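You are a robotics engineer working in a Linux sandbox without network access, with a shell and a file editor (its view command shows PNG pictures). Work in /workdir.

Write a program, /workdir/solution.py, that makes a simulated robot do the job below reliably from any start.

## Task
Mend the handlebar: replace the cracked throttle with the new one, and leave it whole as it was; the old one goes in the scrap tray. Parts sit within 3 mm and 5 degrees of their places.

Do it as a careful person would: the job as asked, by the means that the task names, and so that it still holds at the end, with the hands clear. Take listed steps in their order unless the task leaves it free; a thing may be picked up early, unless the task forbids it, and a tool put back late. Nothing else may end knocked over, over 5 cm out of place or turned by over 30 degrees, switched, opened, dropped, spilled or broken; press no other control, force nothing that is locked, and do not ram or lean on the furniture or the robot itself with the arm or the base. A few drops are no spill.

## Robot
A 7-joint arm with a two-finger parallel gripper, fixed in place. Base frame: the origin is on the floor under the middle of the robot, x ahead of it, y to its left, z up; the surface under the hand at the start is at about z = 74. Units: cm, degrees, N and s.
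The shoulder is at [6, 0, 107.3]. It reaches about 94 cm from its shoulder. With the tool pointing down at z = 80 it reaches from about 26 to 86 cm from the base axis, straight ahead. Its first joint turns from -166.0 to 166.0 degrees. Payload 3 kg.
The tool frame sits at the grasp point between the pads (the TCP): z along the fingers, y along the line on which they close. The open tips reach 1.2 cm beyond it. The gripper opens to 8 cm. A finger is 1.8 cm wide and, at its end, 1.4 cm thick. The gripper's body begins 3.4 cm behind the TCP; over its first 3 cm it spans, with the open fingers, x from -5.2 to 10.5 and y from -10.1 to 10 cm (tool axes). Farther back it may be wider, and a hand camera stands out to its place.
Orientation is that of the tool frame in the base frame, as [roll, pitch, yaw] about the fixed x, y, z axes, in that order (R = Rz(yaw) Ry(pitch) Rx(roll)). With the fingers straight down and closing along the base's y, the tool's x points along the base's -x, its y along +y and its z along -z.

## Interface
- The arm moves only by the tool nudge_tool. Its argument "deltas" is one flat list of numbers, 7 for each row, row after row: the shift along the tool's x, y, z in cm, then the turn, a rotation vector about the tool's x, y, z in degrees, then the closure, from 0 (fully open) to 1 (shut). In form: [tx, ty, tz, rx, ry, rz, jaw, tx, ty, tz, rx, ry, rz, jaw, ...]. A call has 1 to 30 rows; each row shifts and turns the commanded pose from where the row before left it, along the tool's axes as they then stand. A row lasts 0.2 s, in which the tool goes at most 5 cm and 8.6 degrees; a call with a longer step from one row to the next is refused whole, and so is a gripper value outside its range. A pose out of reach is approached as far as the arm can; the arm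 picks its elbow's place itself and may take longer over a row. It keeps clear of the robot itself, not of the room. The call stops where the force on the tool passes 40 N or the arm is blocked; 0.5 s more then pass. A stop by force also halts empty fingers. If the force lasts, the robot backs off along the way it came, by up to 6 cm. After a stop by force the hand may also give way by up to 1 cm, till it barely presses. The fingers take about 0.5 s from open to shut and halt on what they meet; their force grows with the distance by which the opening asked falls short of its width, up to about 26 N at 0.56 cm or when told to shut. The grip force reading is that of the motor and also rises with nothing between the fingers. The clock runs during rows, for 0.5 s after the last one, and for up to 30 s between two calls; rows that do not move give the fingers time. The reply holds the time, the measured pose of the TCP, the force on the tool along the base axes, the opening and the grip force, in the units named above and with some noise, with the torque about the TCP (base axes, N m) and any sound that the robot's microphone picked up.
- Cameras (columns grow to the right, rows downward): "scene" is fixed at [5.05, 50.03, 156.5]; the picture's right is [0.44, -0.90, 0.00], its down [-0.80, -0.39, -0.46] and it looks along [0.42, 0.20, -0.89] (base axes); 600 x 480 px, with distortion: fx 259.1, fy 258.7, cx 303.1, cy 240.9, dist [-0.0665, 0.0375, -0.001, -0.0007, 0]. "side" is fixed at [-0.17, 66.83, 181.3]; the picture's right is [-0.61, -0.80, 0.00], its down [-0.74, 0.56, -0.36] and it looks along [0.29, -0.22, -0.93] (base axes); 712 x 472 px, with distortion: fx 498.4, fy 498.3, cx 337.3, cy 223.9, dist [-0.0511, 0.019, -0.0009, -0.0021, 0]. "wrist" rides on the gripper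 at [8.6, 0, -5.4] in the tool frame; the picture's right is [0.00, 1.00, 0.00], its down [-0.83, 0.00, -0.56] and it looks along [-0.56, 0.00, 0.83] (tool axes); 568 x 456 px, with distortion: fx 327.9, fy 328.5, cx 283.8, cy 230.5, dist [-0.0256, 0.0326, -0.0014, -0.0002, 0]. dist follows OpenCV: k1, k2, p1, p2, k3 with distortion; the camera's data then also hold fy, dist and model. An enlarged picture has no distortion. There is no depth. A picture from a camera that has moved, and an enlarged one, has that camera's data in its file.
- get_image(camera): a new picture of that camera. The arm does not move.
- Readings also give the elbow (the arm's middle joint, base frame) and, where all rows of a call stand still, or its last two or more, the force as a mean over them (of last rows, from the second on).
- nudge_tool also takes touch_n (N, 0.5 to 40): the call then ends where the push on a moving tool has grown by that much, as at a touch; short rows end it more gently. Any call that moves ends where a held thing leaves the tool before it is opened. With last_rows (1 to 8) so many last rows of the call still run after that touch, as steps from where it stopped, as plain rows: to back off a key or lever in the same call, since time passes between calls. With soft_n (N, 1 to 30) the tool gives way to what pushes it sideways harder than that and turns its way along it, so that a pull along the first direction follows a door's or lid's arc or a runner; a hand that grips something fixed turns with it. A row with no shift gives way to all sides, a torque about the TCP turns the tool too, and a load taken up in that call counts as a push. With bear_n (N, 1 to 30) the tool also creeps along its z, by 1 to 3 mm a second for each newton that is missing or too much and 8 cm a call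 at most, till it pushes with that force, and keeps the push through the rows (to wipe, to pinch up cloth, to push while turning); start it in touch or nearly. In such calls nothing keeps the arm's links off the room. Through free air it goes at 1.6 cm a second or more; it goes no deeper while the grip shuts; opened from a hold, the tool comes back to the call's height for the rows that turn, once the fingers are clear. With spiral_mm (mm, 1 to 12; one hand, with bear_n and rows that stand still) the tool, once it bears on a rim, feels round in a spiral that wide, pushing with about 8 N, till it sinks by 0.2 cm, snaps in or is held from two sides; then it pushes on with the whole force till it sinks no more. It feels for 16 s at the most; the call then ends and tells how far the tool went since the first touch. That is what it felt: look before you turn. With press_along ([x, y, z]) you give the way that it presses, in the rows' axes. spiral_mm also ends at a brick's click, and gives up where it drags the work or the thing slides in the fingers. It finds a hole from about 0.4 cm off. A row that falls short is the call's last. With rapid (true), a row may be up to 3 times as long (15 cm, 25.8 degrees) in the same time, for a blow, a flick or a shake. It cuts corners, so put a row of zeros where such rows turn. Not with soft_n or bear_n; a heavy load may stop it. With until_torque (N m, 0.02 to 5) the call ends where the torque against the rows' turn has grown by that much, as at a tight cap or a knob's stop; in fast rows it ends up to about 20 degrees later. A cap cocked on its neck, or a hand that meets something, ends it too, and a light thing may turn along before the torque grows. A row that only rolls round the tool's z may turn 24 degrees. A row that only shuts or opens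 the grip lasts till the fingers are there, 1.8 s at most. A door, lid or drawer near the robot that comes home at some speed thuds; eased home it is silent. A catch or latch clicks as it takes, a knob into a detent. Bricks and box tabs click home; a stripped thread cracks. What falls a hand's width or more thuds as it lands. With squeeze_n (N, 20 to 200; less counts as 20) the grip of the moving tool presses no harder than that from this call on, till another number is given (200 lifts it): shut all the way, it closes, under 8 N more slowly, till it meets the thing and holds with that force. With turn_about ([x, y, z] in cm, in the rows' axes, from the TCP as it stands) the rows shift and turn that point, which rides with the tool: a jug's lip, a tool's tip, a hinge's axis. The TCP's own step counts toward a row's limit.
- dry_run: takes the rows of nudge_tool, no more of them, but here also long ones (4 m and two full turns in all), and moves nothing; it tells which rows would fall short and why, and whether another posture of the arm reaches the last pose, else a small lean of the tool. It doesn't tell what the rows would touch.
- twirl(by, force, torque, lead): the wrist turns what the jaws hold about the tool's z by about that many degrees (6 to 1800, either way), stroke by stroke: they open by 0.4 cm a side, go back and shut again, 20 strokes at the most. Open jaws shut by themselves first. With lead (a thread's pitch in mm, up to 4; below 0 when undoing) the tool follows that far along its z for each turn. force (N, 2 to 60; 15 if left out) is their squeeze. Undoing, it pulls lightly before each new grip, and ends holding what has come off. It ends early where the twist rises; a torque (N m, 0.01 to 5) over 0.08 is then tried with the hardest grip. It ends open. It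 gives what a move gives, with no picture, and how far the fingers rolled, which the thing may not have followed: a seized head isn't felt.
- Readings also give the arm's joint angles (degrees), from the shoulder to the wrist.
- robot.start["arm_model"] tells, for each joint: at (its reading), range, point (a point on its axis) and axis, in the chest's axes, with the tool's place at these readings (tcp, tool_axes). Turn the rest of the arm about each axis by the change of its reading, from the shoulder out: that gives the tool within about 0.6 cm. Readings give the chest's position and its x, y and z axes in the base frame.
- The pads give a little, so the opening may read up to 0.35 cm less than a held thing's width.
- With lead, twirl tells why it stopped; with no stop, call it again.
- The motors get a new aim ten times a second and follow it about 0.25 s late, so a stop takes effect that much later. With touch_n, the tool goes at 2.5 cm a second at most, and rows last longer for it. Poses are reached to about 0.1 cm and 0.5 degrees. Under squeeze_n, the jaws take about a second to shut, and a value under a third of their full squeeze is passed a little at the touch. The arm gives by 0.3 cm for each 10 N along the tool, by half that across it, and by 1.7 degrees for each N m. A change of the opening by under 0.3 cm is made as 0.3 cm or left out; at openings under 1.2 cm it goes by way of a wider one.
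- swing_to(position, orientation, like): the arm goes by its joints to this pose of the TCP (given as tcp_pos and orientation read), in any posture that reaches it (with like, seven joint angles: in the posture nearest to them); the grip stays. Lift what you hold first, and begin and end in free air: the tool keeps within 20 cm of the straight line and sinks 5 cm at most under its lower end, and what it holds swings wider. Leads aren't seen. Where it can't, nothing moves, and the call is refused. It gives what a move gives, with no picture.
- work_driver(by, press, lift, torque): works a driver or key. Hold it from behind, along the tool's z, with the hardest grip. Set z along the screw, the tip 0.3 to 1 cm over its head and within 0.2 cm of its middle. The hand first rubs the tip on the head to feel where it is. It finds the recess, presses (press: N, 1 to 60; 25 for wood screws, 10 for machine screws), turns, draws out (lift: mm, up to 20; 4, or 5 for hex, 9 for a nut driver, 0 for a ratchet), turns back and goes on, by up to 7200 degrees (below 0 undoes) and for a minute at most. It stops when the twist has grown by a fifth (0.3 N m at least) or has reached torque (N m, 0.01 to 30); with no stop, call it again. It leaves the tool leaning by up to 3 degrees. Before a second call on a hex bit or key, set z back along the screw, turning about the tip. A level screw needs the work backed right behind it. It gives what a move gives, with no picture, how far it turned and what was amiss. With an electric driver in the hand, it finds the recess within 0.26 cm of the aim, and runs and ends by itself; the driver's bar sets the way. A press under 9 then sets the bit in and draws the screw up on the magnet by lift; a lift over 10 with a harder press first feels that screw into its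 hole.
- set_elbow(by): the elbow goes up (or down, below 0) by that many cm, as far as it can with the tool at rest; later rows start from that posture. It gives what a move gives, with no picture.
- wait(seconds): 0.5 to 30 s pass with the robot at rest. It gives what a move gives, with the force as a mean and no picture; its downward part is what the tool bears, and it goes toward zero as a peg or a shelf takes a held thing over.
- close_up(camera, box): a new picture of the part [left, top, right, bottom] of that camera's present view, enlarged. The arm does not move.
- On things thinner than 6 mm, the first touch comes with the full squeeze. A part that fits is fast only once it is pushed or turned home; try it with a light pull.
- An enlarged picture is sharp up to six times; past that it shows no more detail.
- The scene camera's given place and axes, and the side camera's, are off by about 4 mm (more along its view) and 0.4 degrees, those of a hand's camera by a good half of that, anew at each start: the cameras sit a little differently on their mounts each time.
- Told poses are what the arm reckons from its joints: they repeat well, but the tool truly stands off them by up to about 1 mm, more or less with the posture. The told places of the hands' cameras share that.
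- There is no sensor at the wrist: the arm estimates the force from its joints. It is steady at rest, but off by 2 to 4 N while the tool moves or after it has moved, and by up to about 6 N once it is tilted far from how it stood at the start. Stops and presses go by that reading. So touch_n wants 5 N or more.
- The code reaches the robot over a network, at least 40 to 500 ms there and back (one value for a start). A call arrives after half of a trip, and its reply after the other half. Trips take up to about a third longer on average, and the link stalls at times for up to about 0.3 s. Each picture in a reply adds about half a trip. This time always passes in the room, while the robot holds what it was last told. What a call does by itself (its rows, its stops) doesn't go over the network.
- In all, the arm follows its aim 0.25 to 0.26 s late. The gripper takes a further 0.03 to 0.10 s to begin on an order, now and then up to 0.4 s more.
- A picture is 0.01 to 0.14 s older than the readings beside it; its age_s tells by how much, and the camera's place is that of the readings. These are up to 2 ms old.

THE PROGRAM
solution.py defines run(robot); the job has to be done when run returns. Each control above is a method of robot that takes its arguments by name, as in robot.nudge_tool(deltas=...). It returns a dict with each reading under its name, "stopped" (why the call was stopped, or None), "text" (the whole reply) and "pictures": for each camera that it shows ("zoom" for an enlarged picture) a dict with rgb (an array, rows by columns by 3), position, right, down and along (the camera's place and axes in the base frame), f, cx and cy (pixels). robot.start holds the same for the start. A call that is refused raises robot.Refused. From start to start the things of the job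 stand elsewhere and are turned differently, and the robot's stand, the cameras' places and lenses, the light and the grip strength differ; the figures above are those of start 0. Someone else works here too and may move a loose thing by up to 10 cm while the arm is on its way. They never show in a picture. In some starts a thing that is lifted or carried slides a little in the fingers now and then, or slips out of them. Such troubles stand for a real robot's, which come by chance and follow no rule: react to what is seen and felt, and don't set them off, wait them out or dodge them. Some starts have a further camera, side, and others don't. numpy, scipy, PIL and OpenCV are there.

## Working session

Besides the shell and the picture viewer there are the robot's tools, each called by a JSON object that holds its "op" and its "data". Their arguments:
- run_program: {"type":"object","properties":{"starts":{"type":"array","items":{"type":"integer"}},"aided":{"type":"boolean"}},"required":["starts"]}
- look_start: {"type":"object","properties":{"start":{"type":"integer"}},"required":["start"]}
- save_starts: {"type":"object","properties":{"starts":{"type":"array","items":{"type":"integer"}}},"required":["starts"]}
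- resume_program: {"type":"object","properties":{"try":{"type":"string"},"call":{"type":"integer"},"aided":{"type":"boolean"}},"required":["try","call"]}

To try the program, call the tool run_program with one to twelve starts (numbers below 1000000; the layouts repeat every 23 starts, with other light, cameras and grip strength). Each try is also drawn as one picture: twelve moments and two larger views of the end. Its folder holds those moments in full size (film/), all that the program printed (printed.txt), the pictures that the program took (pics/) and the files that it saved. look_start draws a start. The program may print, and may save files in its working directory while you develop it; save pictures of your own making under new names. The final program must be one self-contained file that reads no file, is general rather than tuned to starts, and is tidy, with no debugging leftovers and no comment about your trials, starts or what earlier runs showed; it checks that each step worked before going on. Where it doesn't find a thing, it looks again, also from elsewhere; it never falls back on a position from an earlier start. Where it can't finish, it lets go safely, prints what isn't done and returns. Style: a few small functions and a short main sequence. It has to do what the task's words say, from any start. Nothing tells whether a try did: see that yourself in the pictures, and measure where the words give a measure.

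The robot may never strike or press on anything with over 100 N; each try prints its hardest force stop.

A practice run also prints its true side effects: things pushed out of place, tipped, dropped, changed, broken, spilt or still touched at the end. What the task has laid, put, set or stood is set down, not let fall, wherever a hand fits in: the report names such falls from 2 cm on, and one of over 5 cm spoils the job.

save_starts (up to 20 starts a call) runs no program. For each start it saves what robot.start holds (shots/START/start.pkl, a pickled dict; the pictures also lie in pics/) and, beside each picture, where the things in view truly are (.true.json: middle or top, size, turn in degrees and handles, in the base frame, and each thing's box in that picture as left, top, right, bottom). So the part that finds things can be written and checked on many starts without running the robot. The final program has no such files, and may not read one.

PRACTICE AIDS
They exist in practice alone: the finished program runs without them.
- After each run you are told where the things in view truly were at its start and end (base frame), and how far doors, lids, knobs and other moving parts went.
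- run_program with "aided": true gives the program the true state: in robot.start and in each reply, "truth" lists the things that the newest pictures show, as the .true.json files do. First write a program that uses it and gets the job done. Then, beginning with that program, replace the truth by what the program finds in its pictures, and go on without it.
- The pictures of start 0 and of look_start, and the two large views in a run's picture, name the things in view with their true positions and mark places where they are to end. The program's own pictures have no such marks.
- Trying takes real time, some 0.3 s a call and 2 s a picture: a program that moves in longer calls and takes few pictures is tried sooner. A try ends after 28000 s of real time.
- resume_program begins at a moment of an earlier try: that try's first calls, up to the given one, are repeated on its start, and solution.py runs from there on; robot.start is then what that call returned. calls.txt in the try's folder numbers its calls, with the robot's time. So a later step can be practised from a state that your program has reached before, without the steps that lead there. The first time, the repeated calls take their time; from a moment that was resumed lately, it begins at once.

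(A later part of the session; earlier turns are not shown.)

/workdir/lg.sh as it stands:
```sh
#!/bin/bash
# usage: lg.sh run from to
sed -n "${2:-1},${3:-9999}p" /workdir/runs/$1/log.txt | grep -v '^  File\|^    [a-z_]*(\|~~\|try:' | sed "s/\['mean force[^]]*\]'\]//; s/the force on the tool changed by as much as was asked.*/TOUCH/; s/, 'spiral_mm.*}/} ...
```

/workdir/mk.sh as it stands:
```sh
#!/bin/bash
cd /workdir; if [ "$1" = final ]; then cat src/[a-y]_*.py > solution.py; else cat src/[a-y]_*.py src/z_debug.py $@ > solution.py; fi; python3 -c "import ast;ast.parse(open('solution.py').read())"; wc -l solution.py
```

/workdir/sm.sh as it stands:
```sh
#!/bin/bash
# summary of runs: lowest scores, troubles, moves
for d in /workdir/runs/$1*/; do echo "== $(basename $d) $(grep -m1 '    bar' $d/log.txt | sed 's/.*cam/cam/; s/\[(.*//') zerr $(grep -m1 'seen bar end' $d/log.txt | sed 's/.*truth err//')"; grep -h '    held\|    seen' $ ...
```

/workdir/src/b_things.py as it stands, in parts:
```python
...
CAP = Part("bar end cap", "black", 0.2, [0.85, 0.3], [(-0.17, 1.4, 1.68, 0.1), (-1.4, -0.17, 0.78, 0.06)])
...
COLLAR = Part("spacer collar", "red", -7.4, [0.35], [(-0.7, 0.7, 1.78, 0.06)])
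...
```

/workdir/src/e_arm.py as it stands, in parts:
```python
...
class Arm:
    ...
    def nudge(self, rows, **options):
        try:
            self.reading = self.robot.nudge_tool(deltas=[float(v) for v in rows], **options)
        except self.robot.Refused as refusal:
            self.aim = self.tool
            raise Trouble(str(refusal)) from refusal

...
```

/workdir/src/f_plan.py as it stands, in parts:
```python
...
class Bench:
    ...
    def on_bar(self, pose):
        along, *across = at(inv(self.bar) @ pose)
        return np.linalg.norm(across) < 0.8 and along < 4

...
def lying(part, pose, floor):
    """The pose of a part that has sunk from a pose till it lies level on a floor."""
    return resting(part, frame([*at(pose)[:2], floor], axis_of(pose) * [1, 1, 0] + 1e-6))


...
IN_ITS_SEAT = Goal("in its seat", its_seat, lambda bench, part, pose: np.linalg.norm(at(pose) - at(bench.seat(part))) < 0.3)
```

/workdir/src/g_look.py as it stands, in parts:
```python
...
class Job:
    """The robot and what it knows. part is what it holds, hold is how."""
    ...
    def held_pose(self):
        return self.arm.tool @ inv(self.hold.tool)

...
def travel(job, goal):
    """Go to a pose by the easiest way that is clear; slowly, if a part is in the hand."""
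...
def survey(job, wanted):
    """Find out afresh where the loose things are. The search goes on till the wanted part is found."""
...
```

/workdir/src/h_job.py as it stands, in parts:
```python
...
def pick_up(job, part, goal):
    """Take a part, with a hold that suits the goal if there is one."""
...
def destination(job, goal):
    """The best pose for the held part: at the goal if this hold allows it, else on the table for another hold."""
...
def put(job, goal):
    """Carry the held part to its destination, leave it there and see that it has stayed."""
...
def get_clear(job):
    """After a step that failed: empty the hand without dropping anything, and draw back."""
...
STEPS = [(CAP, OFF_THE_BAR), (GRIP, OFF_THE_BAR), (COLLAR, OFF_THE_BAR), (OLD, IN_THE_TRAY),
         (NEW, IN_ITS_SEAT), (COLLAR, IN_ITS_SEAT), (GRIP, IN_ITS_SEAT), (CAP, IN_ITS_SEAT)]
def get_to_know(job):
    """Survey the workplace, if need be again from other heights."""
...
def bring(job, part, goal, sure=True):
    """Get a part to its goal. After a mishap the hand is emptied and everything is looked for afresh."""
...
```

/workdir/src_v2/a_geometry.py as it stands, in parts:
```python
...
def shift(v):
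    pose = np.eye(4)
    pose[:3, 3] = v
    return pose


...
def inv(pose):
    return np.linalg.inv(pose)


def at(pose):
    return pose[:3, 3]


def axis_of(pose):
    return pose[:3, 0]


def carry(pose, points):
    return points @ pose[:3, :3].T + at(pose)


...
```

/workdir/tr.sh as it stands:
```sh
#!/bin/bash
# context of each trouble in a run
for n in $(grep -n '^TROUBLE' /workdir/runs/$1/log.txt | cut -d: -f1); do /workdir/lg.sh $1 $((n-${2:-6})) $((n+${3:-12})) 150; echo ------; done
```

{"op": "run_program", "data": {"starts": [32,33,34,35,36,37,38,39,40,41,42,43], "aided": true}}

```text
start 32: the program ran to its end; ended at 352 s after 160 calls; force stops 0; side effects: none; picture: runs/032_start32/film.png
truly, at the start (base frame, cm): new throttle middle [37.3, 17.5, 77.3], turned -41.0 degrees; spacer collar middle [53.6, 26.5, 84.5], turned 45.0 degrees; half grip middle [56.4, 23.6, 84.5], turned 135.0 degrees; bar end cap middle [58.9, 21.1, 84.5], turned 135.0 degrees; cracked throttle middle [50.8, 29.3, 84.5], turned -45.0 degrees; scrap tray top [53.6, 31.8, 74.4], turned 155.0 degrees; parts rest middle [45.9, 10.1, 75.0], turned -41.0 degrees; scrap tray middle [53.6, 31.8, 75.5], turned 155.0 degrees
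truly, at the end (base frame, cm): new throttle middle [50.8, 29.3, 84.5], turned -135.0 degrees; spacer collar middle [53.5, 26.5, 84.5], turned 45.0 degrees; half grip middle [56.4, 23.7, 84.5], turned -135.0 degrees; bar end cap middle [58.9, 21.1, 84.5], turned -135.0 degrees; cracked throttle middle [53.4, 31.6, 76.5], turned -138.0 degrees; scrap tray top [53.6, 31.8, 74.4], turned 155.0 degrees; scrap tray middle [53.6, 31.8, 75.5], turned 155.0 degrees; parts rest middle [45.9, 10.0, 75.0], turned -41.0 degrees; leaflet middle [73.5, 45.5, 87.3], turned -47.0 degrees

start 33: the program ran to its end; ended at 355 s after 196 calls; force stops 0; side effects: none; picture: runs/032_start33/film.png
truly, at the start (base frame, cm): new throttle middle [49.8, 39.7, 77.3], turned -28.0 degrees; spacer collar middle [60.6, 40.6, 84.5], turned 45.0 degrees; half grip middle [63.5, 37.8, 84.5], turned 135.0 degrees; bar end cap middle [66.0, 35.3, 84.5], turned 135.0 degrees; cracked throttle middle [57.9, 43.4, 84.5], turned -45.0 degrees; scrap tray top [33.3, 46.0, 74.4], turned -45.0 degrees; scrap tray middle [33.3, 46.0, 75.5], turned -45.0 degrees
truly, at the end (base frame, cm): new throttle middle [57.8, 43.4, 84.5], turned -135.0 degrees; spacer collar middle [60.6, 40.7, 84.5], turned 45.0 degrees; half grip middle [63.4, 37.8, 84.5], turned 45.0 degrees; bar end cap middle [66.0, 35.3, 84.5], turned 45.0 degrees; cracked throttle middle [33.4, 45.3, 76.5], turned 99.0 degrees; scrap tray top [33.3, 46.0, 74.4], turned -45.0 degrees; scrap tray middle [33.3, 46.0, 75.5], turned -45.0 degrees; parts rest middle [59.9, 34.6, 75.0], turned -27.0 degrees

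start 34: the program ran to its end; ended at 409 s after 207 calls; force stops 0; side effects: none; picture: runs/032_start34/film.png
truly, at the start (base frame, cm): new throttle middle [49.3, 40.4, 77.3], turned -47.0 degrees; spacer collar middle [60.6, 40.6, 84.5], turned 45.0 degrees; half grip middle [63.5, 37.8, 84.5], turned 135.0 degrees; bar end cap middle [66.0, 35.3, 84.5], turned 135.0 degrees; cracked throttle middle [57.9, 43.4, 84.5], turned -45.0 degrees; scrap tray top [33.3, 46.0, 74.4], turned -45.0 degrees
truly, at the end (base frame, cm): new throttle middle [57.8, 43.4, 84.5], turned -134.0 degrees; spacer collar middle [60.6, 40.7, 84.5], turned 45.0 degrees; half grip middle [63.4, 37.8, 84.5], turned 45.0 degrees; bar end cap middle [66.0, 35.3, 84.5], turned 45.0 degrees; cracked throttle middle [33.2, 45.5, 76.5], turned 55.0 degrees; scrap tray top [33.3, 46.0, 74.4], turned -45.0 degrees; scrap tray middle [33.3, 46.0, 75.5], turned -45.0 degrees; parts rest middle [56.9, 32.1, 75.0], turned -47.0 degrees

start 35: the program ran to its end; ended at 341 s after 162 calls; force stops 0; side effects: none; picture: runs/032_start35/film.png
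truly, at the start (base frame, cm): new throttle middle [34.6, 36.3, 77.3], turned -35.0 degrees; spacer collar middle [46.5, 40.6, 84.5], turned 45.0 degrees; half grip middle [49.3, 37.8, 84.5], turned 135.0 degrees; bar end cap middle [51.8, 35.3, 84.5], turned 135.0 degrees; cracked throttle middle [43.7, 43.4, 84.5], turned -45.0 degrees; scrap tray top [19.2, 46.0, 74.4], turned -45.0 degrees; parts rest middle [43.9, 29.8, 75.0], turned -35.0 degrees
truly, at the end (base frame, cm): new throttle middle [43.7, 43.4, 84.5], turned -135.0 degrees; spacer collar middle [46.5, 40.7, 84.5], turned 45.0 degrees; half grip middle [49.3, 37.8, 84.5], turned 45.0 degrees; bar end cap middle [51.8, 35.3, 84.5], turned 45.0 degrees; cracked throttle middle [18.7, 45.6, 76.5], turned 21.0 degrees; scrap tray top [19.2, 46.0, 74.4], turned -45.0 degrees; scrap tray middle [19.2, 46.0, 75.5], turned -45.0 degrees; parts rest middle [44.1, 30.1, 75.0], turned -35.0 degrees

start 36: the program ran to its end; ended at 366 s after 198 calls; force stops 0; side effects: none; picture: runs/032_start36/film.png
truly, at the start (base frame, cm): new throttle middle [38.5, 41.3, 77.3], turned -25.0 degrees; spacer collar middle [50.0, 44.2, 84.5], turned 45.0 degrees; half grip middle [52.9, 41.3, 84.5], turned 135.0 degrees; bar end cap middle [55.4, 38.8, 84.5], turned 135.0 degrees; cracked throttle middle [47.2, 46.9, 84.5], turned -45.0 degrees; scrap tray top [22.7, 49.6, 74.4], turned -45.0 degrees
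truly, at the end (base frame, cm): new throttle middle [47.2, 46.9, 84.5], turned -135.0 degrees; spacer collar middle [50.0, 44.2, 84.5], turned -135.0 degrees; half grip middle [52.8, 41.3, 84.5], turned -135.0 degrees; bar end cap middle [55.4, 38.8, 84.5], turned -135.0 degrees; cracked throttle middle [23.2, 49.1, 76.5], turned 119.0 degrees; scrap tray top [22.7, 49.6, 74.4], turned -45.0 degrees; scrap tray middle [22.7, 49.6, 75.5], turned -45.0 degrees; parts rest middle [48.8, 36.4, 75.0], turned -25.0 degrees

start 37: the program ran to its end; ended at 391 s after 194 calls; force stops 0; side effects: none; picture: runs/032_start37/film.png
truly, at the start (base frame, cm): new throttle middle [18.1, 46.4, 77.3], turned -8.0 degrees; spacer collar middle [29.1, 56.6, 84.5], turned 90.0 degrees; half grip middle [33.2, 56.6, 84.5], turned -180.0 degrees; bar end cap middle [36.7, 56.6, 84.5], turned -180.0 degrees; cracked throttle middle [25.2, 56.6, 84.5], turned 0.0 degrees; scrap tray top [23.9, 60.2, 74.4], turned -25.0 degrees; parts rest middle [29.3, 44.9, 75.0], turned -8.0 degrees
truly, at the end (base frame, cm): new throttle middle [25.2, 56.6, 84.5], turned -89.0 degrees; spacer collar middle [29.1, 56.6, 84.5], turned -90.0 degrees; half grip middle [33.1, 56.6, 84.5], turned 90.0 degrees; bar end cap middle [36.7, 56.6, 84.5], turned 90.0 degrees; cracked throttle middle [24.0, 59.1, 76.5], turned 82.0 degrees; scrap tray top [23.9, 60.2, 74.4], turned -25.0 degrees; scrap tray middle [23.9, 60.2, 75.5], turned -25.0 degrees; parts rest middle [29.3, 44.8, 75.0], turned -8.0 degrees; leaflet middle [24.6, 83.9, 87.3], turned 8.0 degrees

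start 38: the program ran to its end; ended at 311 s after 161 calls; force stops 0; side effects: none; picture: runs/032_start38/film.png
truly, at the start (base frame, cm): new throttle middle [35.5, 37.8, 77.3], turned -36.0 degrees; spacer collar middle [50.0, 44.2, 84.5], turned 45.0 degrees; half grip middle [52.9, 41.3, 84.5], turned 135.0 degrees; bar end cap middle [55.4, 38.8, 84.5], turned 135.0 degrees; cracked throttle middle [47.2, 46.9, 84.5], turned -45.0 degrees; scrap tray top [22.7, 49.6, 74.4], turned -45.0 degrees; scrap tray middle [22.7, 49.6, 75.5], turned -45.0 degrees
truly, at the end (base frame, cm): new throttle middle [47.2, 47.0, 84.5], turned 45.0 degrees; spacer collar middle [50.0, 44.2, 84.5], turned 45.0 degrees; half grip middle [52.8, 41.3, 84.5], turned 45.0 degrees; bar end cap middle [55.4, 38.8, 84.5], turned 45.0 degrees; cracked throttle middle [23.1, 49.1, 76.5], turned 145.0 degrees; scrap tray top [22.7, 49.6, 74.4], turned -45.0 degrees; scrap tray middle [22.7, 49.6, 75.5], turned -45.0 degrees; parts rest middle [44.7, 31.1, 75.0], turned -36.0 degrees

start 39: the program ran to its end; ended at 375 s after 196 calls; force stops 0; side effects: none; picture: runs/032_start39/film.png
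truly, at the start (base frame, cm): new throttle middle [62.4, 8.2, 77.3], turned -81.0 degrees; spacer collar middle [66.6, 5.9, 84.5], turned 0.0 degrees; half grip middle [66.6, 1.9, 84.5], turned 90.0 degrees; bar end cap middle [66.6, -1.7, 84.5], turned 90.0 degrees; cracked throttle middle [66.6, 9.8, 84.5], turned -90.0 degrees; scrap tray top [51.1, 29.0, 74.4], turned -90.0 degrees; scrap tray middle [51.1, 29.0, 75.5], turned -90.0 degrees
truly, at the end (base frame, cm): new throttle middle [66.6, 9.8, 84.5], turned 180.0 degrees; spacer collar middle [66.6, 5.9, 84.5], turned 0.0 degrees; half grip middle [66.6, 1.9, 84.5], turned 0.0 degrees; bar end cap middle [66.6, -1.7, 84.5], turned 0.0 degrees; cracked throttle middle [50.6, 28.7, 76.5], turned 13.0 degrees; scrap tray top [51.1, 29.0, 74.4], turned -90.0 degrees; scrap tray middle [51.1, 29.0, 75.5], turned -90.0 degrees; parts rest middle [64.5, -3.0, 75.0], turned -80.0 degrees

start 40: the program ran to its end; ended at 250 s after 125 calls; force stops 0; side effects: none; picture: runs/032_start40/film.png
truly, at the start (base frame, cm): new throttle middle [51.2, 30.9, 77.3], turned -51.0 degrees; spacer collar middle [64.2, 44.2, 84.5], turned 45.0 degrees; half grip middle [67.0, 41.3, 84.5], turned 135.0 degrees; bar end cap middle [69.5, 38.8, 84.5], turned 135.0 degrees; cracked throttle middle [61.4, 46.9, 84.5], turned -45.0 degrees; scrap tray top [36.8, 49.6, 74.4], turned -45.0 degrees
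truly, at the end (base frame, cm): new throttle middle [61.4, 46.9, 84.5], turned -135.0 degrees; spacer collar middle [69.4, 51.5, 74.7], turned -135.0 degrees; half grip middle [64.3, 14.9, 77.2], turned -141.0 degrees; bar end cap middle [67.7, 10.7, 77.3], turned -155.0 degrees; cracked throttle middle [37.3, 49.5, 76.5], turned 174.0 degrees; scrap tray top [36.8, 49.6, 74.4], turned -45.0 degrees; leaflet middle [86.5, 54.1, 87.3], turned -33.0 degrees; parts rest middle [58.4, 22.1, 75.0], turned -51.0 degrees; scrap tray middle [36.8, 49.6, 75.5], turned -45.0 degrees
Going over it again: stopped in row 18: the held thing left the tool; the commanded pose is now the measured one
Stopped: the hand cannot get at the spacer collar. Not done: spacer collar in its seat; half grip in its seat; bar end cap in its seat

start 41: the program ran to its end; ended at 354 s after 179 calls; force stops 0; side effects: none; picture: runs/032_start41/film.png
truly, at the start (base frame, cm): new throttle middle [39.1, 31.4, 77.3], turned -57.0 degrees; spacer collar middle [46.5, 40.6, 84.5], turned 45.0 degrees; half grip middle [49.3, 37.8, 84.5], turned 135.0 degrees; bar end cap middle [51.8, 35.3, 84.5], turned 135.0 degrees; cracked throttle middle [43.7, 43.4, 84.5], turned -45.0 degrees; scrap tray top [19.2, 46.0, 74.4], turned -45.0 degrees; parts rest middle [45.3, 22.0, 75.0], turned -57.0 degrees; scrap tray middle [19.2, 46.0, 75.5], turned -45.0 degrees
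truly, at the end (base frame, cm): new throttle middle [43.7, 43.4, 84.5], turned -135.0 degrees; spacer collar middle [46.5, 40.7, 84.5], turned -135.0 degrees; half grip middle [49.3, 37.8, 84.5], turned -135.0 degrees; bar end cap middle [51.8, 35.3, 84.5], turned 45.0 degrees; cracked throttle middle [19.8, 46.0, 76.5], turned -159.0 degrees; scrap tray top [19.2, 46.0, 74.4], turned -45.0 degrees; scrap tray middle [19.2, 46.0, 75.5], turned -45.0 degrees; parts rest middle [45.2, 21.9, 75.0], turned -57.0 degrees

start 42: the program ran to its end; ended at 367 s after 163 calls; force stops 0; side effects: none; picture: runs/032_start42/film.png
truly, at the start (base frame, cm): new throttle middle [56.8, -6.7, 77.3], turned -94.0 degrees; spacer collar middle [71.6, -9.1, 84.5], turned 0.0 degrees; half grip middle [71.6, -13.2, 84.5], turned 90.0 degrees; bar end cap middle [71.6, -16.7, 84.5], turned 90.0 degrees; cracked throttle middle [71.6, -5.2, 84.5], turned -90.0 degrees; scrap tray top [56.1, 14.0, 74.4], turned -90.0 degrees; scrap tray middle [56.1, 14.0, 75.5], turned -90.0 degrees
truly, at the end (base frame, cm): new throttle middle [71.6, -5.2, 84.5], turned -180.0 degrees; spacer collar middle [71.6, -9.1, 84.5], turned -180.0 degrees; half grip middle [71.6, -13.1, 84.5], turned 0.0 degrees; bar end cap middle [71.6, -16.7, 84.5], turned 0.0 degrees; cracked throttle middle [56.5, 13.6, 76.5], turned 141.0 degrees; scrap tray top [56.1, 14.0, 74.4], turned -90.0 degrees; scrap tray middle [56.1, 14.0, 75.5], turned -90.0 degrees; parts rest middle [55.9, -18.0, 75.0], turned -94.0 degrees

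start 43: the program ran to its end; ended at 326 s after 167 calls; force stops 0; side effects: none; picture: runs/032_start43/film.png
truly, at the start (base frame, cm): new throttle middle [57.2, 34.4, 77.3], turned -42.0 degrees; spacer collar middle [64.2, 44.2, 84.5], turned 45.0 degrees; half grip middle [67.0, 41.3, 84.5], turned 135.0 degrees; bar end cap middle [69.5, 38.8, 84.5], turned 135.0 degrees; cracked throttle middle [61.4, 46.9, 84.5], turned -45.0 degrees; scrap tray top [36.8, 49.6, 74.4], turned -45.0 degrees
truly, at the end (base frame, cm): new throttle middle [61.4, 47.0, 84.5], turned 45.0 degrees; spacer collar middle [64.1, 44.2, 84.5], turned 45.0 degrees; half grip middle [67.0, 41.4, 84.5], turned -135.0 degrees; bar end cap middle [69.5, 38.8, 84.5], turned 45.0 degrees; cracked throttle middle [36.5, 49.0, 76.5], turned 49.0 degrees; scrap tray top [36.8, 49.6, 74.4], turned -45.0 degrees; scrap tray middle [36.8, 49.6, 75.5], turned -45.0 degrees; parts rest middle [65.6, 26.8, 75.0], turned -42.0 degrees
```

```bash
cd /workdir; ./sm.sh 032 | grep -v '^$' | cut -c1-150; ./tr.sh 032_start40 7 22
```

```text
== 032_start32 cam [0.31 0.17 0.17] [ 0.09 -0.01 -0.01]  zerr  [-0.04 -0.02  0.03]
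0.80 seen half grip ;0.81 held cracked throttle in tool ;0.83 seen half grip ;
== 032_start33 cam [ 0.18 -0.04 -0.24] [ 0.17  0.15 -0.02]  zerr  [-0.07 -0.02 -0.07]
0.75 seen cracked throttle ;0.78 held half grip in tool ;0.79 seen half grip ;
== 032_start34 cam [-0.13  0.17  0.31] [ 0.1  -0.05  0.06]  zerr  [ 0.   -0.06  0.03]
0.74 seen new throttle ;0.77 seen half grip ;0.79 seen half grip ;
== 032_start35 cam [0.23 0.07 0.19] [-0.    0.12  0.08]  zerr  [-0.03  0.11  0.03]
0.76 seen half grip ;0.79 held bar end cap in tool ;0.79 seen half grip ;
== 032_start36 cam [ 0.1  -0.01 -0.45] [ 0.13 -0.01 -0.  ]  zerr  [-0.07 -0.1  -0.01]
0.72 seen cracked throttle ;0.75 seen new throttle ;0.79 held bar end cap in tool ;
== 032_start37 cam [-0.07 -0.04 -0.24] [ 0.18 -0.05  0.04]  zerr  [-0.16  0.03 -0.05]
0.79 seen cracked throttle ;0.79 seen half grip ;0.80 seen half grip ;
== 032_start38 cam [-0.1   0.15 -0.28] [ 0.03 -0.05  0.09]  zerr  [-0.03 -0.01  0.08]
0.68 seen cracked throttle ;0.78 seen half grip ;0.80 seen half grip ;
== 032_start39 cam [ 0.11  0.3  -0.31] [-0.02  0.06  0.05]  zerr  [-0.16  0.04  0.02]
0.72 seen cracked throttle ;0.72 seen new throttle ;0.80 seen half grip ;
== 032_start40 cam [ 0.03 -0.12 -0.32] [ 0.25 -0.01 -0.02]  zerr  [-0.14 -0.03 -0.02]
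0.84 held cracked throttle in tool ;0.84 seen half grip ;0.86 seen bar end cap ;
TROUBLE stopped in row 18: the held thing left the tool; the commanded pose is now the measured one
== 032_start41 cam [-0.17 -0.   -0.18] [0.22 0.11 0.1 ]  zerr  [-0.08 -0.03 -0.02]
0.80 seen half grip ;0.83 seen half grip ;0.84 seen bar end cap ;
== 032_start42 cam [-0.17 -0.11  0.03] [ 0.04  0.07 -0.01]  zerr  [ 0.03 -0.06  0.09]
0.81 seen half grip ;0.82 seen half grip ;0.83 held cracked throttle in tool ;
== 032_start43 cam [0.26 0.07 0.05] [-0.03 -0.01  0.08]  zerr  [ 0.15 -0.03  0.2 ]
0.41 held half grip in tool ;0.76 held bar end cap in tool ;0.80 held spacer collar in tool ;
check_part spacer collar
    seen spacer collar [  8.37 -20.13  -6.94] ax[ 1.   -0.1  -0.01] score 0.99 truth err [-0.08 -0.02  0.03]
  #108 211s tcp [  8.79 -20.25  -1.87] err [ 0.03 -0.09 -0.03] F [-0. -0.  1.] op 5.08 0.1  
  #109 214s tcp [  8.74 -20.11  -6.63] err [0.02 0.05 0.01] F [ 2. -1.  0.] op 5.08 0.1 {'touch_n': 8} 
  #110 216s tcp [  8.73 -20.11  -6.62] err [0.01 0.06 0.02] F [ 2. -1.  0.] op 3.49 32.5  
  #111 217s tcp [  8.73 -20.11  -3.8 ] err [-0.01  0.05  0.04] F [ 0. -2.  1.] op 3.49 32.9  
  #112 222s tcp [ 3.03 -1.3   2.33] err [ 0.48 -1.22 -0.46] F [-2. -2.  1.] op 0.0 25.1  ['heard: thud', 'stopped in row 18: the held thing left the t
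TROUBLE stopped in row 18: the held thing left the tool; the commanded pose is now the measured one
get_clear
let_go
  #113 223s tcp [ 3.01 -1.31  2.33] err [-0.02 -0.01  0.  ] F [-2. -1.  1.] op 5.19 0.1  
  #114 225s tcp [ 2.96 -2.79  9.41] err [-0.06  0.05 -0.04] F [ 2. -1. -0.] op 5.19 0.1  
survey spacer collar
  #115 229s tcp [-13.98 -12.1   24.03] err [ 0.02 -0.1   0.03] F [2. 0. 0.] op 5.19 0.1  
  #117 231s tcp [  2.05 -16.52  22.71] err [ 0.03 -0.01  0.13] F [-0.  0. -0.] op 5.19 0.0  
  #119 235s tcp [ 6.88 -7.93 19.35] err [-0.01  0.07  0.01] F [-1. -4.  3.] op 5.19 0.0  
find_part spacer collar  
  #121 243s tcp [-8.9  3.3  5.3] err [0.01 0.05 0.08] F [-2. -1.  1.] op 5.19 0.1  
  #123 246s tcp [-3.18  3.16  4.  ] err [-0.05  0.05 -0.01] F [-0. -2.  1.] op 5.19 0.1  
    seen spacer collar [-8.9   8.81 -9.71] ax[0.02 0.01 1.  ] score 0.97 truth err [-0.14 -0.13  0.05]
    bar [69.26 38.99 84.47] [ 0.71 -0.71  0.  ] cam [ 0.03 -0.12 -0.32] [ 0.25 -0.01 -0.02] [('parts rest', '[  4.11 -19.75 -10.57] ax[ 0.99 -0.1  -0.
pick_up spacer collar 
get_clear
  #125 250s tcp [-2.25  2.25 11.16] err [ 0.09 -0.02 -0.02] F [-1. -1. -1.] op 5.19 0.0  
------
```

View /workdir/runs/032_start40/film.png

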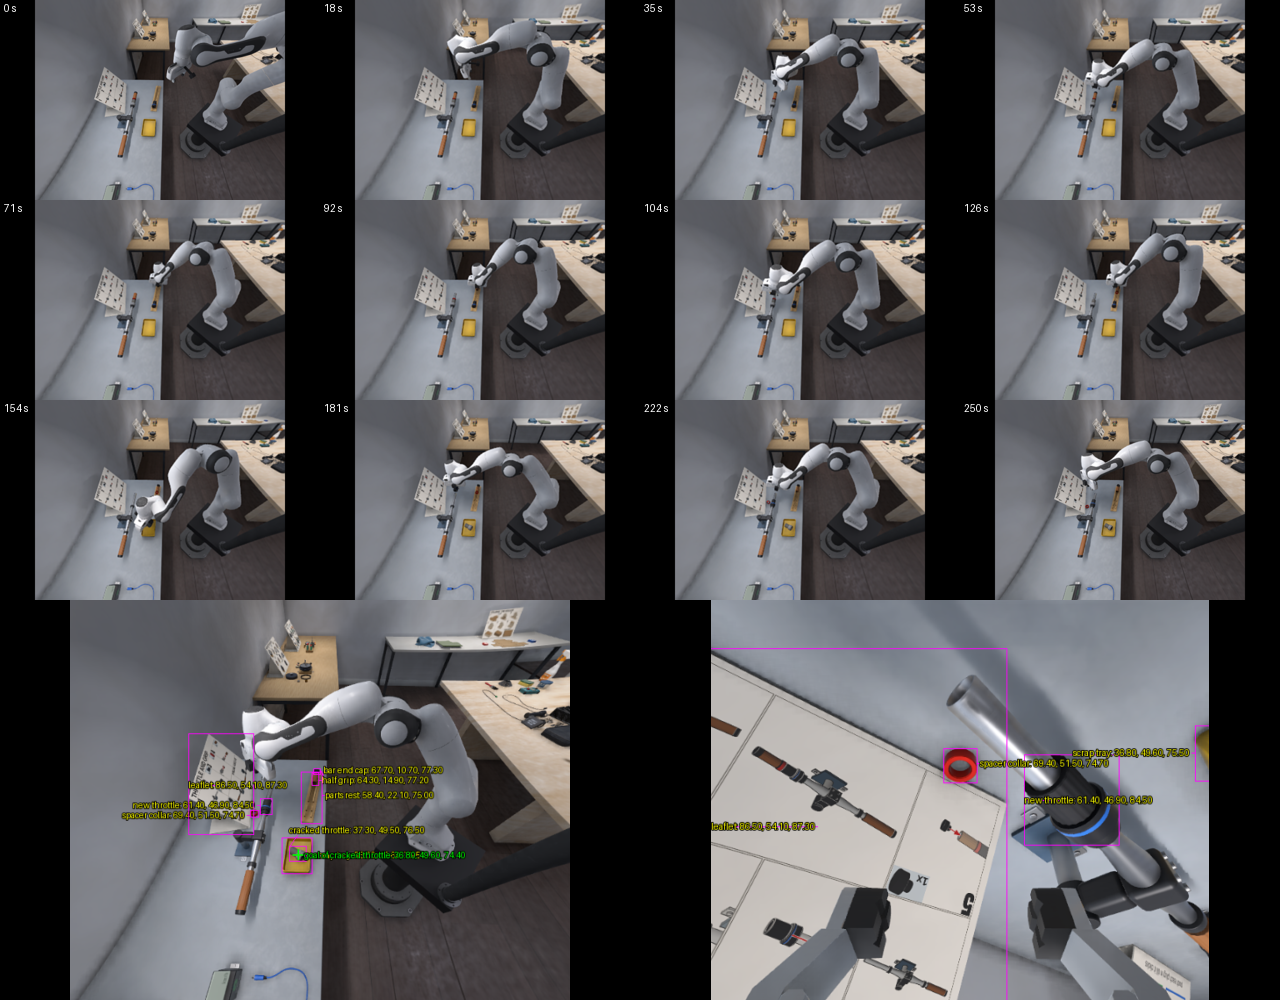

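```bash
cd /workdir; cat > x4.py <<'E'

EXP = [('static hi', (4, 0, 2.3), (0, 0, 0)), ('low +n2.5', (6, -6, -5.5), (0, 0.5, 0)), ('hi -n2.5', (4, 0, 2.3), (0, -0.5, 0)),
       ('rise mid', (4, 0, -3), (0, 0, 0.6)), ('static hi', (4, 0, 0.3), (0, 0, 0)), ('low +n6', (6, -6, -5.5), (0, 1.2, 0)),
       ('hi -u6', (6, 0, 1), (-1.0, 0, 0)), ('hi +n2.5', (4, -2, 2.3), (0, 0.5, 0))]
def _run(robot):
    job = Job(robot); get_to_know(job); b = job.bench; arm = job.arm
    for st in STEPS[:PRE]: bring(job, *st)
    for part in WHICH:
      for name, p, v in EXP:
        for _ in range(8):
            try:
                pick_up(job, part, IN_ITS_SEAT)
                if job.part:
                    pose = destination(job, IN_ITS_SEAT)
                    if b.on_bar(pose): break
                    put(job, IN_ITS_SEAT)
            except Trouble as t:
                print('  T', t); get_clear(job); survey(job, part)
        v = b.bar[:3, :3] @ np.array(v, float); p = np.array(p, float) + X * (-part.inner - 0.7)
        tool = shift(carry(b.bar, p) - at(pose)) @ pose @ job.hold.tool
        travel(job, shift(-3 * v) @ tool)
        rows = []
        for k in range(5): rows += [*(v @ arm.aim[:3, :3]), 0, 0, 0, arm.closure if k < 1 else 0.4]
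        arm.nudge(rows); arm.aim = arm.tool; arm.closure = 0.4
        b.places[part] = lying(part, job.held_pose(), b.table); job.part = None
        job.robot.wait(seconds=2)
        get_clear(job); survey(job, part)
        d = inv(b.bar) @ b.places[part]
        print(part.name[-6:], name, (at(d) - p)[:2].round(), axis_of(d).round(1))
PRE, WHICH = 2, [COLLAR, CAP]
E
./mk.sh x4.py
```

```text
1329 solution.py
```

{"op": "run_program", "data": {"starts": [2,21,9,15], "aided": true}}

```text
start 2: the program ran to its end; ended at 344 s after 146 calls; force stops 0; side effects: hb collar is still touched; picture: runs/033_start2/film.png
truly, at the start (base frame, cm): new throttle middle [45.9, 16.9, 77.3], turned -65.0 degrees; spacer collar middle [53.6, 26.5, 84.5], turned 45.0 degrees; half grip middle [56.4, 23.6, 84.5], turned 135.0 degrees; bar end cap middle [58.9, 21.1, 84.5], turned 135.0 degrees; cracked throttle middle [50.8, 29.3, 84.5], turned -45.0 degrees; scrap tray top [52.7, 32.7, 74.4], turned 101.0 degrees
truly, at the end (base frame, cm): new throttle middle [45.9, 16.9, 77.3], turned -61.0 degrees; spacer collar middle [62.9, 11.2, 78.7], turned 45.0 degrees; half grip middle [54.5, -1.8, 77.2], turned 25.0 degrees; bar end cap middle [56.8, -6.8, 77.3], turned 49.0 degrees; cracked throttle middle [50.8, 29.3, 84.5], turned -45.0 degrees; scrap tray top [52.7, 32.7, 74.4], turned 101.0 degrees; parts rest middle [50.6, 6.7, 75.0], turned -65.0 degrees; scrap tray middle [52.7, 32.7, 75.5], turned 101.0 degrees; leaflet middle [77.7, 46.0, 87.3], turned -45.0 degrees
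collar static hi [-0.  0.] [ 1.  0. -0.]
collar low +n2.5 [-0. -1.] [ 1.  0. -0.]
collar hi -n2.5 [-0.  1.] [ 1. -0. -0.]

start 21: the program ran to its end; ended at 598 s after 241 calls; force stops 0; side effects: hb collar is still touched; picture: runs/033_start21/film.png
truly, at the start (base frame, cm): new throttle middle [40.9, 31.2, 77.3], turned -35.0 degrees; spacer collar middle [57.1, 44.2, 84.5], turned 45.0 degrees; half grip middle [59.9, 41.3, 84.5], turned 135.0 degrees; bar end cap middle [62.5, 38.8, 84.5], turned 135.0 degrees; cracked throttle middle [54.3, 46.9, 84.5], turned -45.0 degrees; scrap tray top [29.8, 49.6, 74.4], turned -45.0 degrees; parts rest middle [50.2, 24.7, 75.0], turned -35.0 degrees
truly, at the end (base frame, cm): new throttle middle [40.9, 31.2, 77.3], turned -35.0 degrees; spacer collar middle [64.0, 37.4, 84.5], turned -136.0 degrees; half grip middle [57.9, 19.4, 77.2], turned 55.0 degrees; bar end cap middle [62.4, 16.3, 77.3], turned -158.0 degrees; cracked throttle middle [54.3, 46.9, 84.5], turned 44.0 degrees; scrap tray top [29.8, 49.6, 74.4], turned -45.0 degrees; parts rest middle [50.2, 24.7, 75.0], turned -35.0 degrees; leaflet middle [75.8, 64.2, 87.3], turned -40.0 degrees; scrap tray middle [29.8, 49.6, 75.5], turned -45.0 degrees
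collar static hi [-0.  0.] [ 1.  0. -0.]
collar low +n2.5 [-7. -0.] [0. 0. 1.]
  T the spacer collar is not where it was
  T the spacer collar is not where it was
collar hi -n2.5 [ 1. -4.] [0. 0. 1.]

start 9: the program ran to its end; ended at 1082 s after 541 calls; force stops 0; side effects: none; picture: runs/033_start9/film.png
truly, at the start (base frame, cm): new throttle middle [37.3, 17.5, 77.3], turned -41.0 degrees; spacer collar middle [53.6, 26.5, 84.5], turned 45.0 degrees; half grip middle [56.4, 23.6, 84.5], turned 135.0 degrees; bar end cap middle [58.9, 21.1, 84.5], turned 135.0 degrees; cracked throttle middle [50.8, 29.3, 84.5], turned -45.0 degrees; scrap tray top [53.6, 31.8, 74.4], turned 155.0 degrees
truly, at the end (base frame, cm): new throttle middle [37.3, 17.5, 77.3], turned -1.0 degrees; spacer collar middle [62.4, 15.5, 74.7], turned -68.0 degrees; half grip middle [53.0, 3.9, 77.2], turned -131.0 degrees; bar end cap middle [57.2, 0.3, 77.3], turned -178.0 degrees; cracked throttle middle [50.8, 29.3, 84.5], turned 42.0 degrees; scrap tray top [53.6, 31.8, 74.4], turned 155.0 degrees; parts rest middle [45.9, 10.1, 75.0], turned -41.0 degrees; scrap tray middle [53.6, 31.8, 75.5], turned 155.0 degrees; leaflet middle [73.5, 45.5, 87.3], turned -47.0 degrees
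collar static hi [-0. -0.] [ 1.  0. -0.]
  T stopped in row 5: the held thing left the tool; the commanded pose is now the measured one
  T the spacer collar is not where it was
  T stopped in row 5: the held thing left the tool; the commanded pose is now the measured one
  T the hand met something on its way to the spacer collar
  T the hand met something on its way to the spacer collar
  T the hand met something on its way to the spacer collar
  T the spacer collar is not where it was
  T the spacer collar is not where it was
collar low +n2.5 [-0.  3.] [0. 0. 1.]
  T the spacer collar is not where it was
  T the spacer collar is not where it was
  T the spacer collar is not where it was
  T the spacer collar must be laid where the hand has more room
collar hi -n2.5 [ 3. -2.] [0. 0. 1.]
  T stopped in row 3: the held thing left the tool; the commanded pose is now the measured one
  T the spacer collar must be laid where the hand has more room
  T the fingers have not closed on the spacer collar
  T stopped in row 5: the held thing left the tool; the commanded pose is now the measured one

start 15: the program ran to its end; ended at 534 s after 338 calls; force stops 0; side effects: none; picture: runs/033_start15/film.png
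truly, at the start (base frame, cm): new throttle middle [35.5, 37.8, 77.3], turned -36.0 degrees; spacer collar middle [50.0, 44.2, 84.5], turned 45.0 degrees; half grip middle [52.9, 41.3, 84.5], turned 135.0 degrees; bar end cap middle [55.4, 38.8, 84.5], turned 135.0 degrees; cracked throttle middle [47.2, 46.9, 84.5], turned -45.0 degrees; scrap tray top [22.7, 49.6, 74.4], turned -45.0 degrees; scrap tray middle [22.7, 49.6, 75.5], turned -45.0 degrees
truly, at the end (base frame, cm): new throttle middle [35.5, 37.8, 77.3], turned -36.0 degrees; spacer collar middle [60.4, 28.2, 74.7], turned 14.0 degrees; half grip middle [52.3, 25.7, 77.2], turned -126.0 degrees; bar end cap middle [56.7, 22.4, 77.3], turned 145.0 degrees; cracked throttle middle [47.2, 46.9, 84.5], turned -45.0 degrees; scrap tray top [22.7, 49.6, 74.4], turned -45.0 degrees; parts rest middle [44.7, 31.2, 75.0], turned -36.0 degrees; leaflet middle [63.4, 66.4, 87.3], turned -41.0 degrees; scrap tray middle [22.7, 49.6, 75.5], turned -45.0 degrees
collar static hi [-0.  0.] [ 1.  0. -0.]
  T stopped in row 5: the held thing left the tool; the commanded pose is now the measured one
collar low +n2.5 [6. 2.] [ 1.  0. -0.]
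  T the spacer collar is not seen in the fingers
```

```bash
cd /workdir; n=$(grep -n 'pick_up spacer' runs/033_start15/log.txt | sed -n 2p | cut -d: -f1); ./lg.sh 033_start15 $n 400 150 | grep -v '^survey\|^get_clear\|^let_go\|^check_\|    bar\|tcp \[ *-*[0-9.]* *-*[0-9.]* *[12][0-9]\.' | sed 's/err \[[^]]*\] F/F/' | head -110
```

```text
pick_up spacer collar 
  #75 153s tcp [ 4.03 -5.66  6.42] F [-0. -1. -0.] op 2.95 0.1  
  #76 160s tcp [ 4.07 -3.7  -1.21] F [ 2. -1. -0.] op 2.95 0.1  
  #77 161s tcp [ 4.06 -3.73 -1.57] F [ 3.  0. -0.] op 2.95 0.1  
    seen spacer collar [ 3.96 -0.05 -8.83] ax[ 1.    0.02 -0.01] score 0.98 truth err [-0.03 -0.05 -0.05]
  #79 162s tcp [ 4.07 -2.47 -3.62] F [ 2. -1.  0.] op 2.95 0.0  
  #80 165s tcp [ 4.01 -0.54 -8.04] F [ 2. -1.  1.] op 2.95 0.1 {'touch_n': 8} 
  #81 166s tcp [ 4.   -0.55 -8.02] F [ 2. -1.  1.] op 1.37 37.0  
  #82 168s tcp [ 4.08 -1.48 -5.54] F [ 3.  0. -1.] op 1.37 37.1  
      true in tool [0.11 0.03 0.89] -135.0 90
    held spacer collar in tool [0.04 0.04 0.81] ax [-0.01  1.    0.01] at [12.02 -3.96 -5.63] ax[ 1.   -0.   -0.01] score 0.92 truth err [ 0.02 -0.07 
set_down 
    seen spacer collar [11.98 -4.5  -8.9 ] ax[ 1.  0. -0.] score 0.98 truth err [-0.   -0.18 -0.09]
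pick_up spacer collar 
    seen spacer collar [12.05 -4.21 -8.84] ax[ 1.    0.   -0.01] score 1.00 truth err [ 0.06  0.11 -0.03]
TROUBLE stopped in row 5: the held thing left the tool; the commanded pose is now the measured one
find_part cracked throttle 
    seen cracked throttle [-11.26  -0.     0.05] ax[ 1. -0. -0.] score 0.72 truth err [0.06 0.09 0.08]
find_part spacer collar  
    seen spacer collar [12.13 -4.22 -8.96] ax[ 1.   -0.01  0.01] score 0.85 truth err [ 0.08  0.02 -0.15]
pick_up spacer collar 
    seen spacer collar [12.06 -4.01 -8.9 ] ax[ 1.   -0.01 -0.  ] score 1.00 truth err [ 0.    0.24 -0.09]
      true in tool [ 0.26 -0.05  0.98] -136.0 90
    held spacer collar in tool [ 0.26 -0.05  0.82] ax [ 0.01 -1.    0.01] at [11.99 -4.18 -5.75] ax[ 1.   -0.01 -0.01] score 0.97 truth err [-0.01 -0.
set_down 
    seen spacer collar [12.09 -3.85 -8.84] ax[ 1.    0.01 -0.  ] score 1.00 truth err [ 0.04  0.11 -0.03]
pick_up spacer collar 
    seen spacer collar [12.08 -3.83 -8.86] ax[ 1.    0.01 -0.  ] score 1.00 truth err [ 0.02  0.13 -0.05]
      true in tool [ 0.2  -0.04  1.04] -132.0 89
    held spacer collar in tool [ 0.16 -0.12  0.86] ax [-0.   -1.   -0.01] at [12.08 -4.13 -5.83] ax[1.   0.   0.01] score 0.99 truth err [0.08 0.04 0.
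set_down 
    seen spacer collar [11.94 -3.88 -8.85] ax[ 1.   -0.01 -0.01] score 1.00 truth err [ 0.09  0.15 -0.05]
pick_up spacer collar 
    seen spacer collar [11.94 -3.89 -8.85] ax[ 1.   -0.01 -0.  ] score 1.00 truth err [ 0.09  0.14 -0.05]
      true in tool [ 0.11 -0.03  2.22] -135.0 90
    held spacer collar in tool [ 0.12 -0.08  2.02] ax [-0. -1.  0.] at [12.04 -4.04 -7.01] ax[ 1.   -0.   -0.01] score 0.99 truth err [ 0.05 -0.01  0.
      true in tool [ 0.06 -0.11  2.17] -133.0 90
    held spacer collar in tool [ 0.05 -0.11  2.09] ax [ 0. -1.  0.] at [12.06 -4.24 -5.92] ax[ 1. -0.  0.] score 0.99 truth err [-0.   -0.    0.09]
set_down 
    seen spacer collar [12.   -4.15 -8.82] ax[ 1. -0. -0.] score 0.99 truth err [ 0.01  0.16 -0.01]
pick_up spacer collar 
    seen spacer collar [12.   -4.11 -8.85] ax[ 1.   -0.01 -0.  ] score 1.00 truth err [ 0.01  0.2  -0.04]
      true in tool [ 0.18 -0.01  0.89] -142.0 90
    held spacer collar in tool [ 0.18 -0.1   0.77] ax [ 0.01 -1.    0.  ] at [12.09 -4.17 -5.69] ax[ 1.   -0.01 -0.  ] score 1.00 truth err [ 0.09 -0.
set_down 
    seen spacer collar [11.96 -3.5  -8.82] ax[ 1.    0.01 -0.  ] score 1.00 truth err [ 0.04  0.17 -0.01]
pick_up spacer collar 
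    seen spacer collar [11.95 -3.53 -8.81] ax[ 1.    0.01 -0.  ] score 1.00 truth err [ 0.04  0.15 -0.01]
      true in tool [ 0.1  -0.03  1.03] -136.0 90
    held spacer collar in tool [ 0.14 -0.05  0.86] ax [ 0.   -1.    0.01] at [12.08 -4.14 -5.74] ax[ 1.   -0.   -0.01] score 0.99 truth err [ 0.01 -0.
set_down 
    seen spacer collar [11.99 -4.51 -8.86] ax[ 1.   -0.01  0.  ] score 1.00 truth err [ 0.07  0.16 -0.06]
pick_up spacer collar 
    seen spacer collar [12.03 -4.51 -8.86] ax[ 1.   -0.01 -0.  ] score 1.00 truth err [ 0.11  0.16 -0.05]
      true in tool [ 0.11 -0.01  0.94] 49.0 91
    held spacer collar in tool [ 0.1  -0.03  0.82] ax [ 0.   -1.    0.01] at [12.09 -4.09 -5.79] ax[ 1.   -0.   -0.01] score 1.00 truth err [0.02 0.01
set_down 
    seen spacer collar [11.97 -3.54 -8.81] ax[ 1.   -0.   -0.01] score 1.00 truth err [0.05 0.13 0.  ]
  #206 350s tcp [ 6.   -7.39 -4.71] F [ 2. -0. -1.] op 2.98 0.1  
  #207 351s tcp [ 5.93 -4.9  -4.73] F [ 0. -2. -0.] op 4.78 0.1  
  #208 354s tcp [ 5.92 -4.9  -4.71] F [ 0. -2. -0.] op 4.78 0.1 {'seconds': 2} 
  #209 356s tcp [ 5.76 -4.86  2.54] F [ 1. -2. -1.] op 4.78 0.1  
find_part cracked throttle 
    seen cracked throttle [-11.28  -0.01   0.03] ax[ 1.  0. -0.] score 0.78 truth err [0.04 0.08 0.06]
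find_part spacer collar  
    seen spacer collar [12.01 -3.65 -8.78] ax[ 1.    0.   -0.01] score 0.99 truth err [0.09 0.03 0.03]
pick_up spacer collar 
    seen spacer collar [11.95 -3.57 -8.88] ax[ 1. -0. -0.] score 1.00 truth err [ 0.04  0.11 -0.07]
      true in tool [-0.02 -0.03  0.79] 61.0 91
    held spacer collar in tool [-0.01 -0.06  0.67] ax [ 0.01 -1.    0.01] at [12.03 -4.04 -5.59] ax[ 1.   -0.01 -0.01] score 1.00 truth err [ 0.03 -0.
set_down 
    seen spacer collar [12.   -4.84 -8.86] ax[ 1.  0. -0.] score 1.00 truth err [ 0.01  0.18 -0.05]
pick_up spacer collar 
    seen spacer collar [12.03 -4.85 -8.9 ] ax[ 1.  0. -0.] score 1.00 truth err [ 0.04  0.17 -0.09]
      true in tool [ 0.22 -0.02  0.75] 46.0 91
    held spacer collar in tool [ 0.2  -0.05  0.63] ax [ 0.01 -1.    0.01] at [12.1  -4.22 -5.59] ax[ 1.   -0.01 -0.01] score 1.00 truth err [0.03 0.02
set_down 
    seen spacer collar [12.01 -4.33 -8.88] ax[ 1.   -0.01  0.  ] score 1.00 truth err [ 0.09  0.2  -0.07]
pick_up spacer collar 
    seen spacer collar [12.02 -4.35 -8.76] ax[ 1.   -0.01  0.  ] score 1.00 truth err [0.1  0.18 0.05]
      true in tool [ 0.24 -0.01  0.98] 46.0 91
    held spacer collar in tool [ 0.2  -0.03  0.87] ax [ 0.01 -1.    0.02] at [12.01 -4.27 -5.89] ax[ 1.   -0.01 -0.02] score 0.99 truth err [0.01 0.04
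set_down 
    seen spacer collar [11.97 -3.89 -8.85] ax[ 1.    0.01 -0.  ] score 1.00 truth err [-0.02  0.14 -0.05]
pick_up spacer collar 
    seen spacer collar [12.   -3.9  -8.89] ax[ 1.  0. -0.] score 1.00 truth err [ 0.01  0.13 -0.08]
      true in tool [ 0.17 -0.05  0.97] 44.0 89
    held spacer collar in tool [ 0.14 -0.07  0.81] ax [-0.01 -1.   -0.01] at [12.08 -4.21 -5.74] ax[1.   0.01 0.01] score 1.00 truth err [0.01 0.03 0.
set_down 
    seen spacer collar [12.03 -3.83 -8.85] ax[ 1.   -0.01 -0.01] score 1.00 truth err [ 0.04  0.2  -0.05]
pick_up spacer collar 
    seen spacer collar [12.04 -3.84 -8.86] ax[ 1.   -0.01 -0.01] score 1.00 truth err [ 0.05  0.19 -0.05]
      true in tool [ 0.07 -0.03  0.9 ] 45.0 90
    held spacer collar in tool [ 0.13 -0.08  0.8 ] ax [-0. -1.  0.] at [12.12 -4.15 -5.71] ax[ 1.   -0.   -0.01] score 1.00 truth err [ 0.05 -0.05  0.
set_down 
    seen spacer collar [12.06 -3.87 -8.83] ax[ 1.   -0.01 -0.  ] score 1.00 truth err [ 0.07  0.16 -0.02]
pick_up spacer collar 
```

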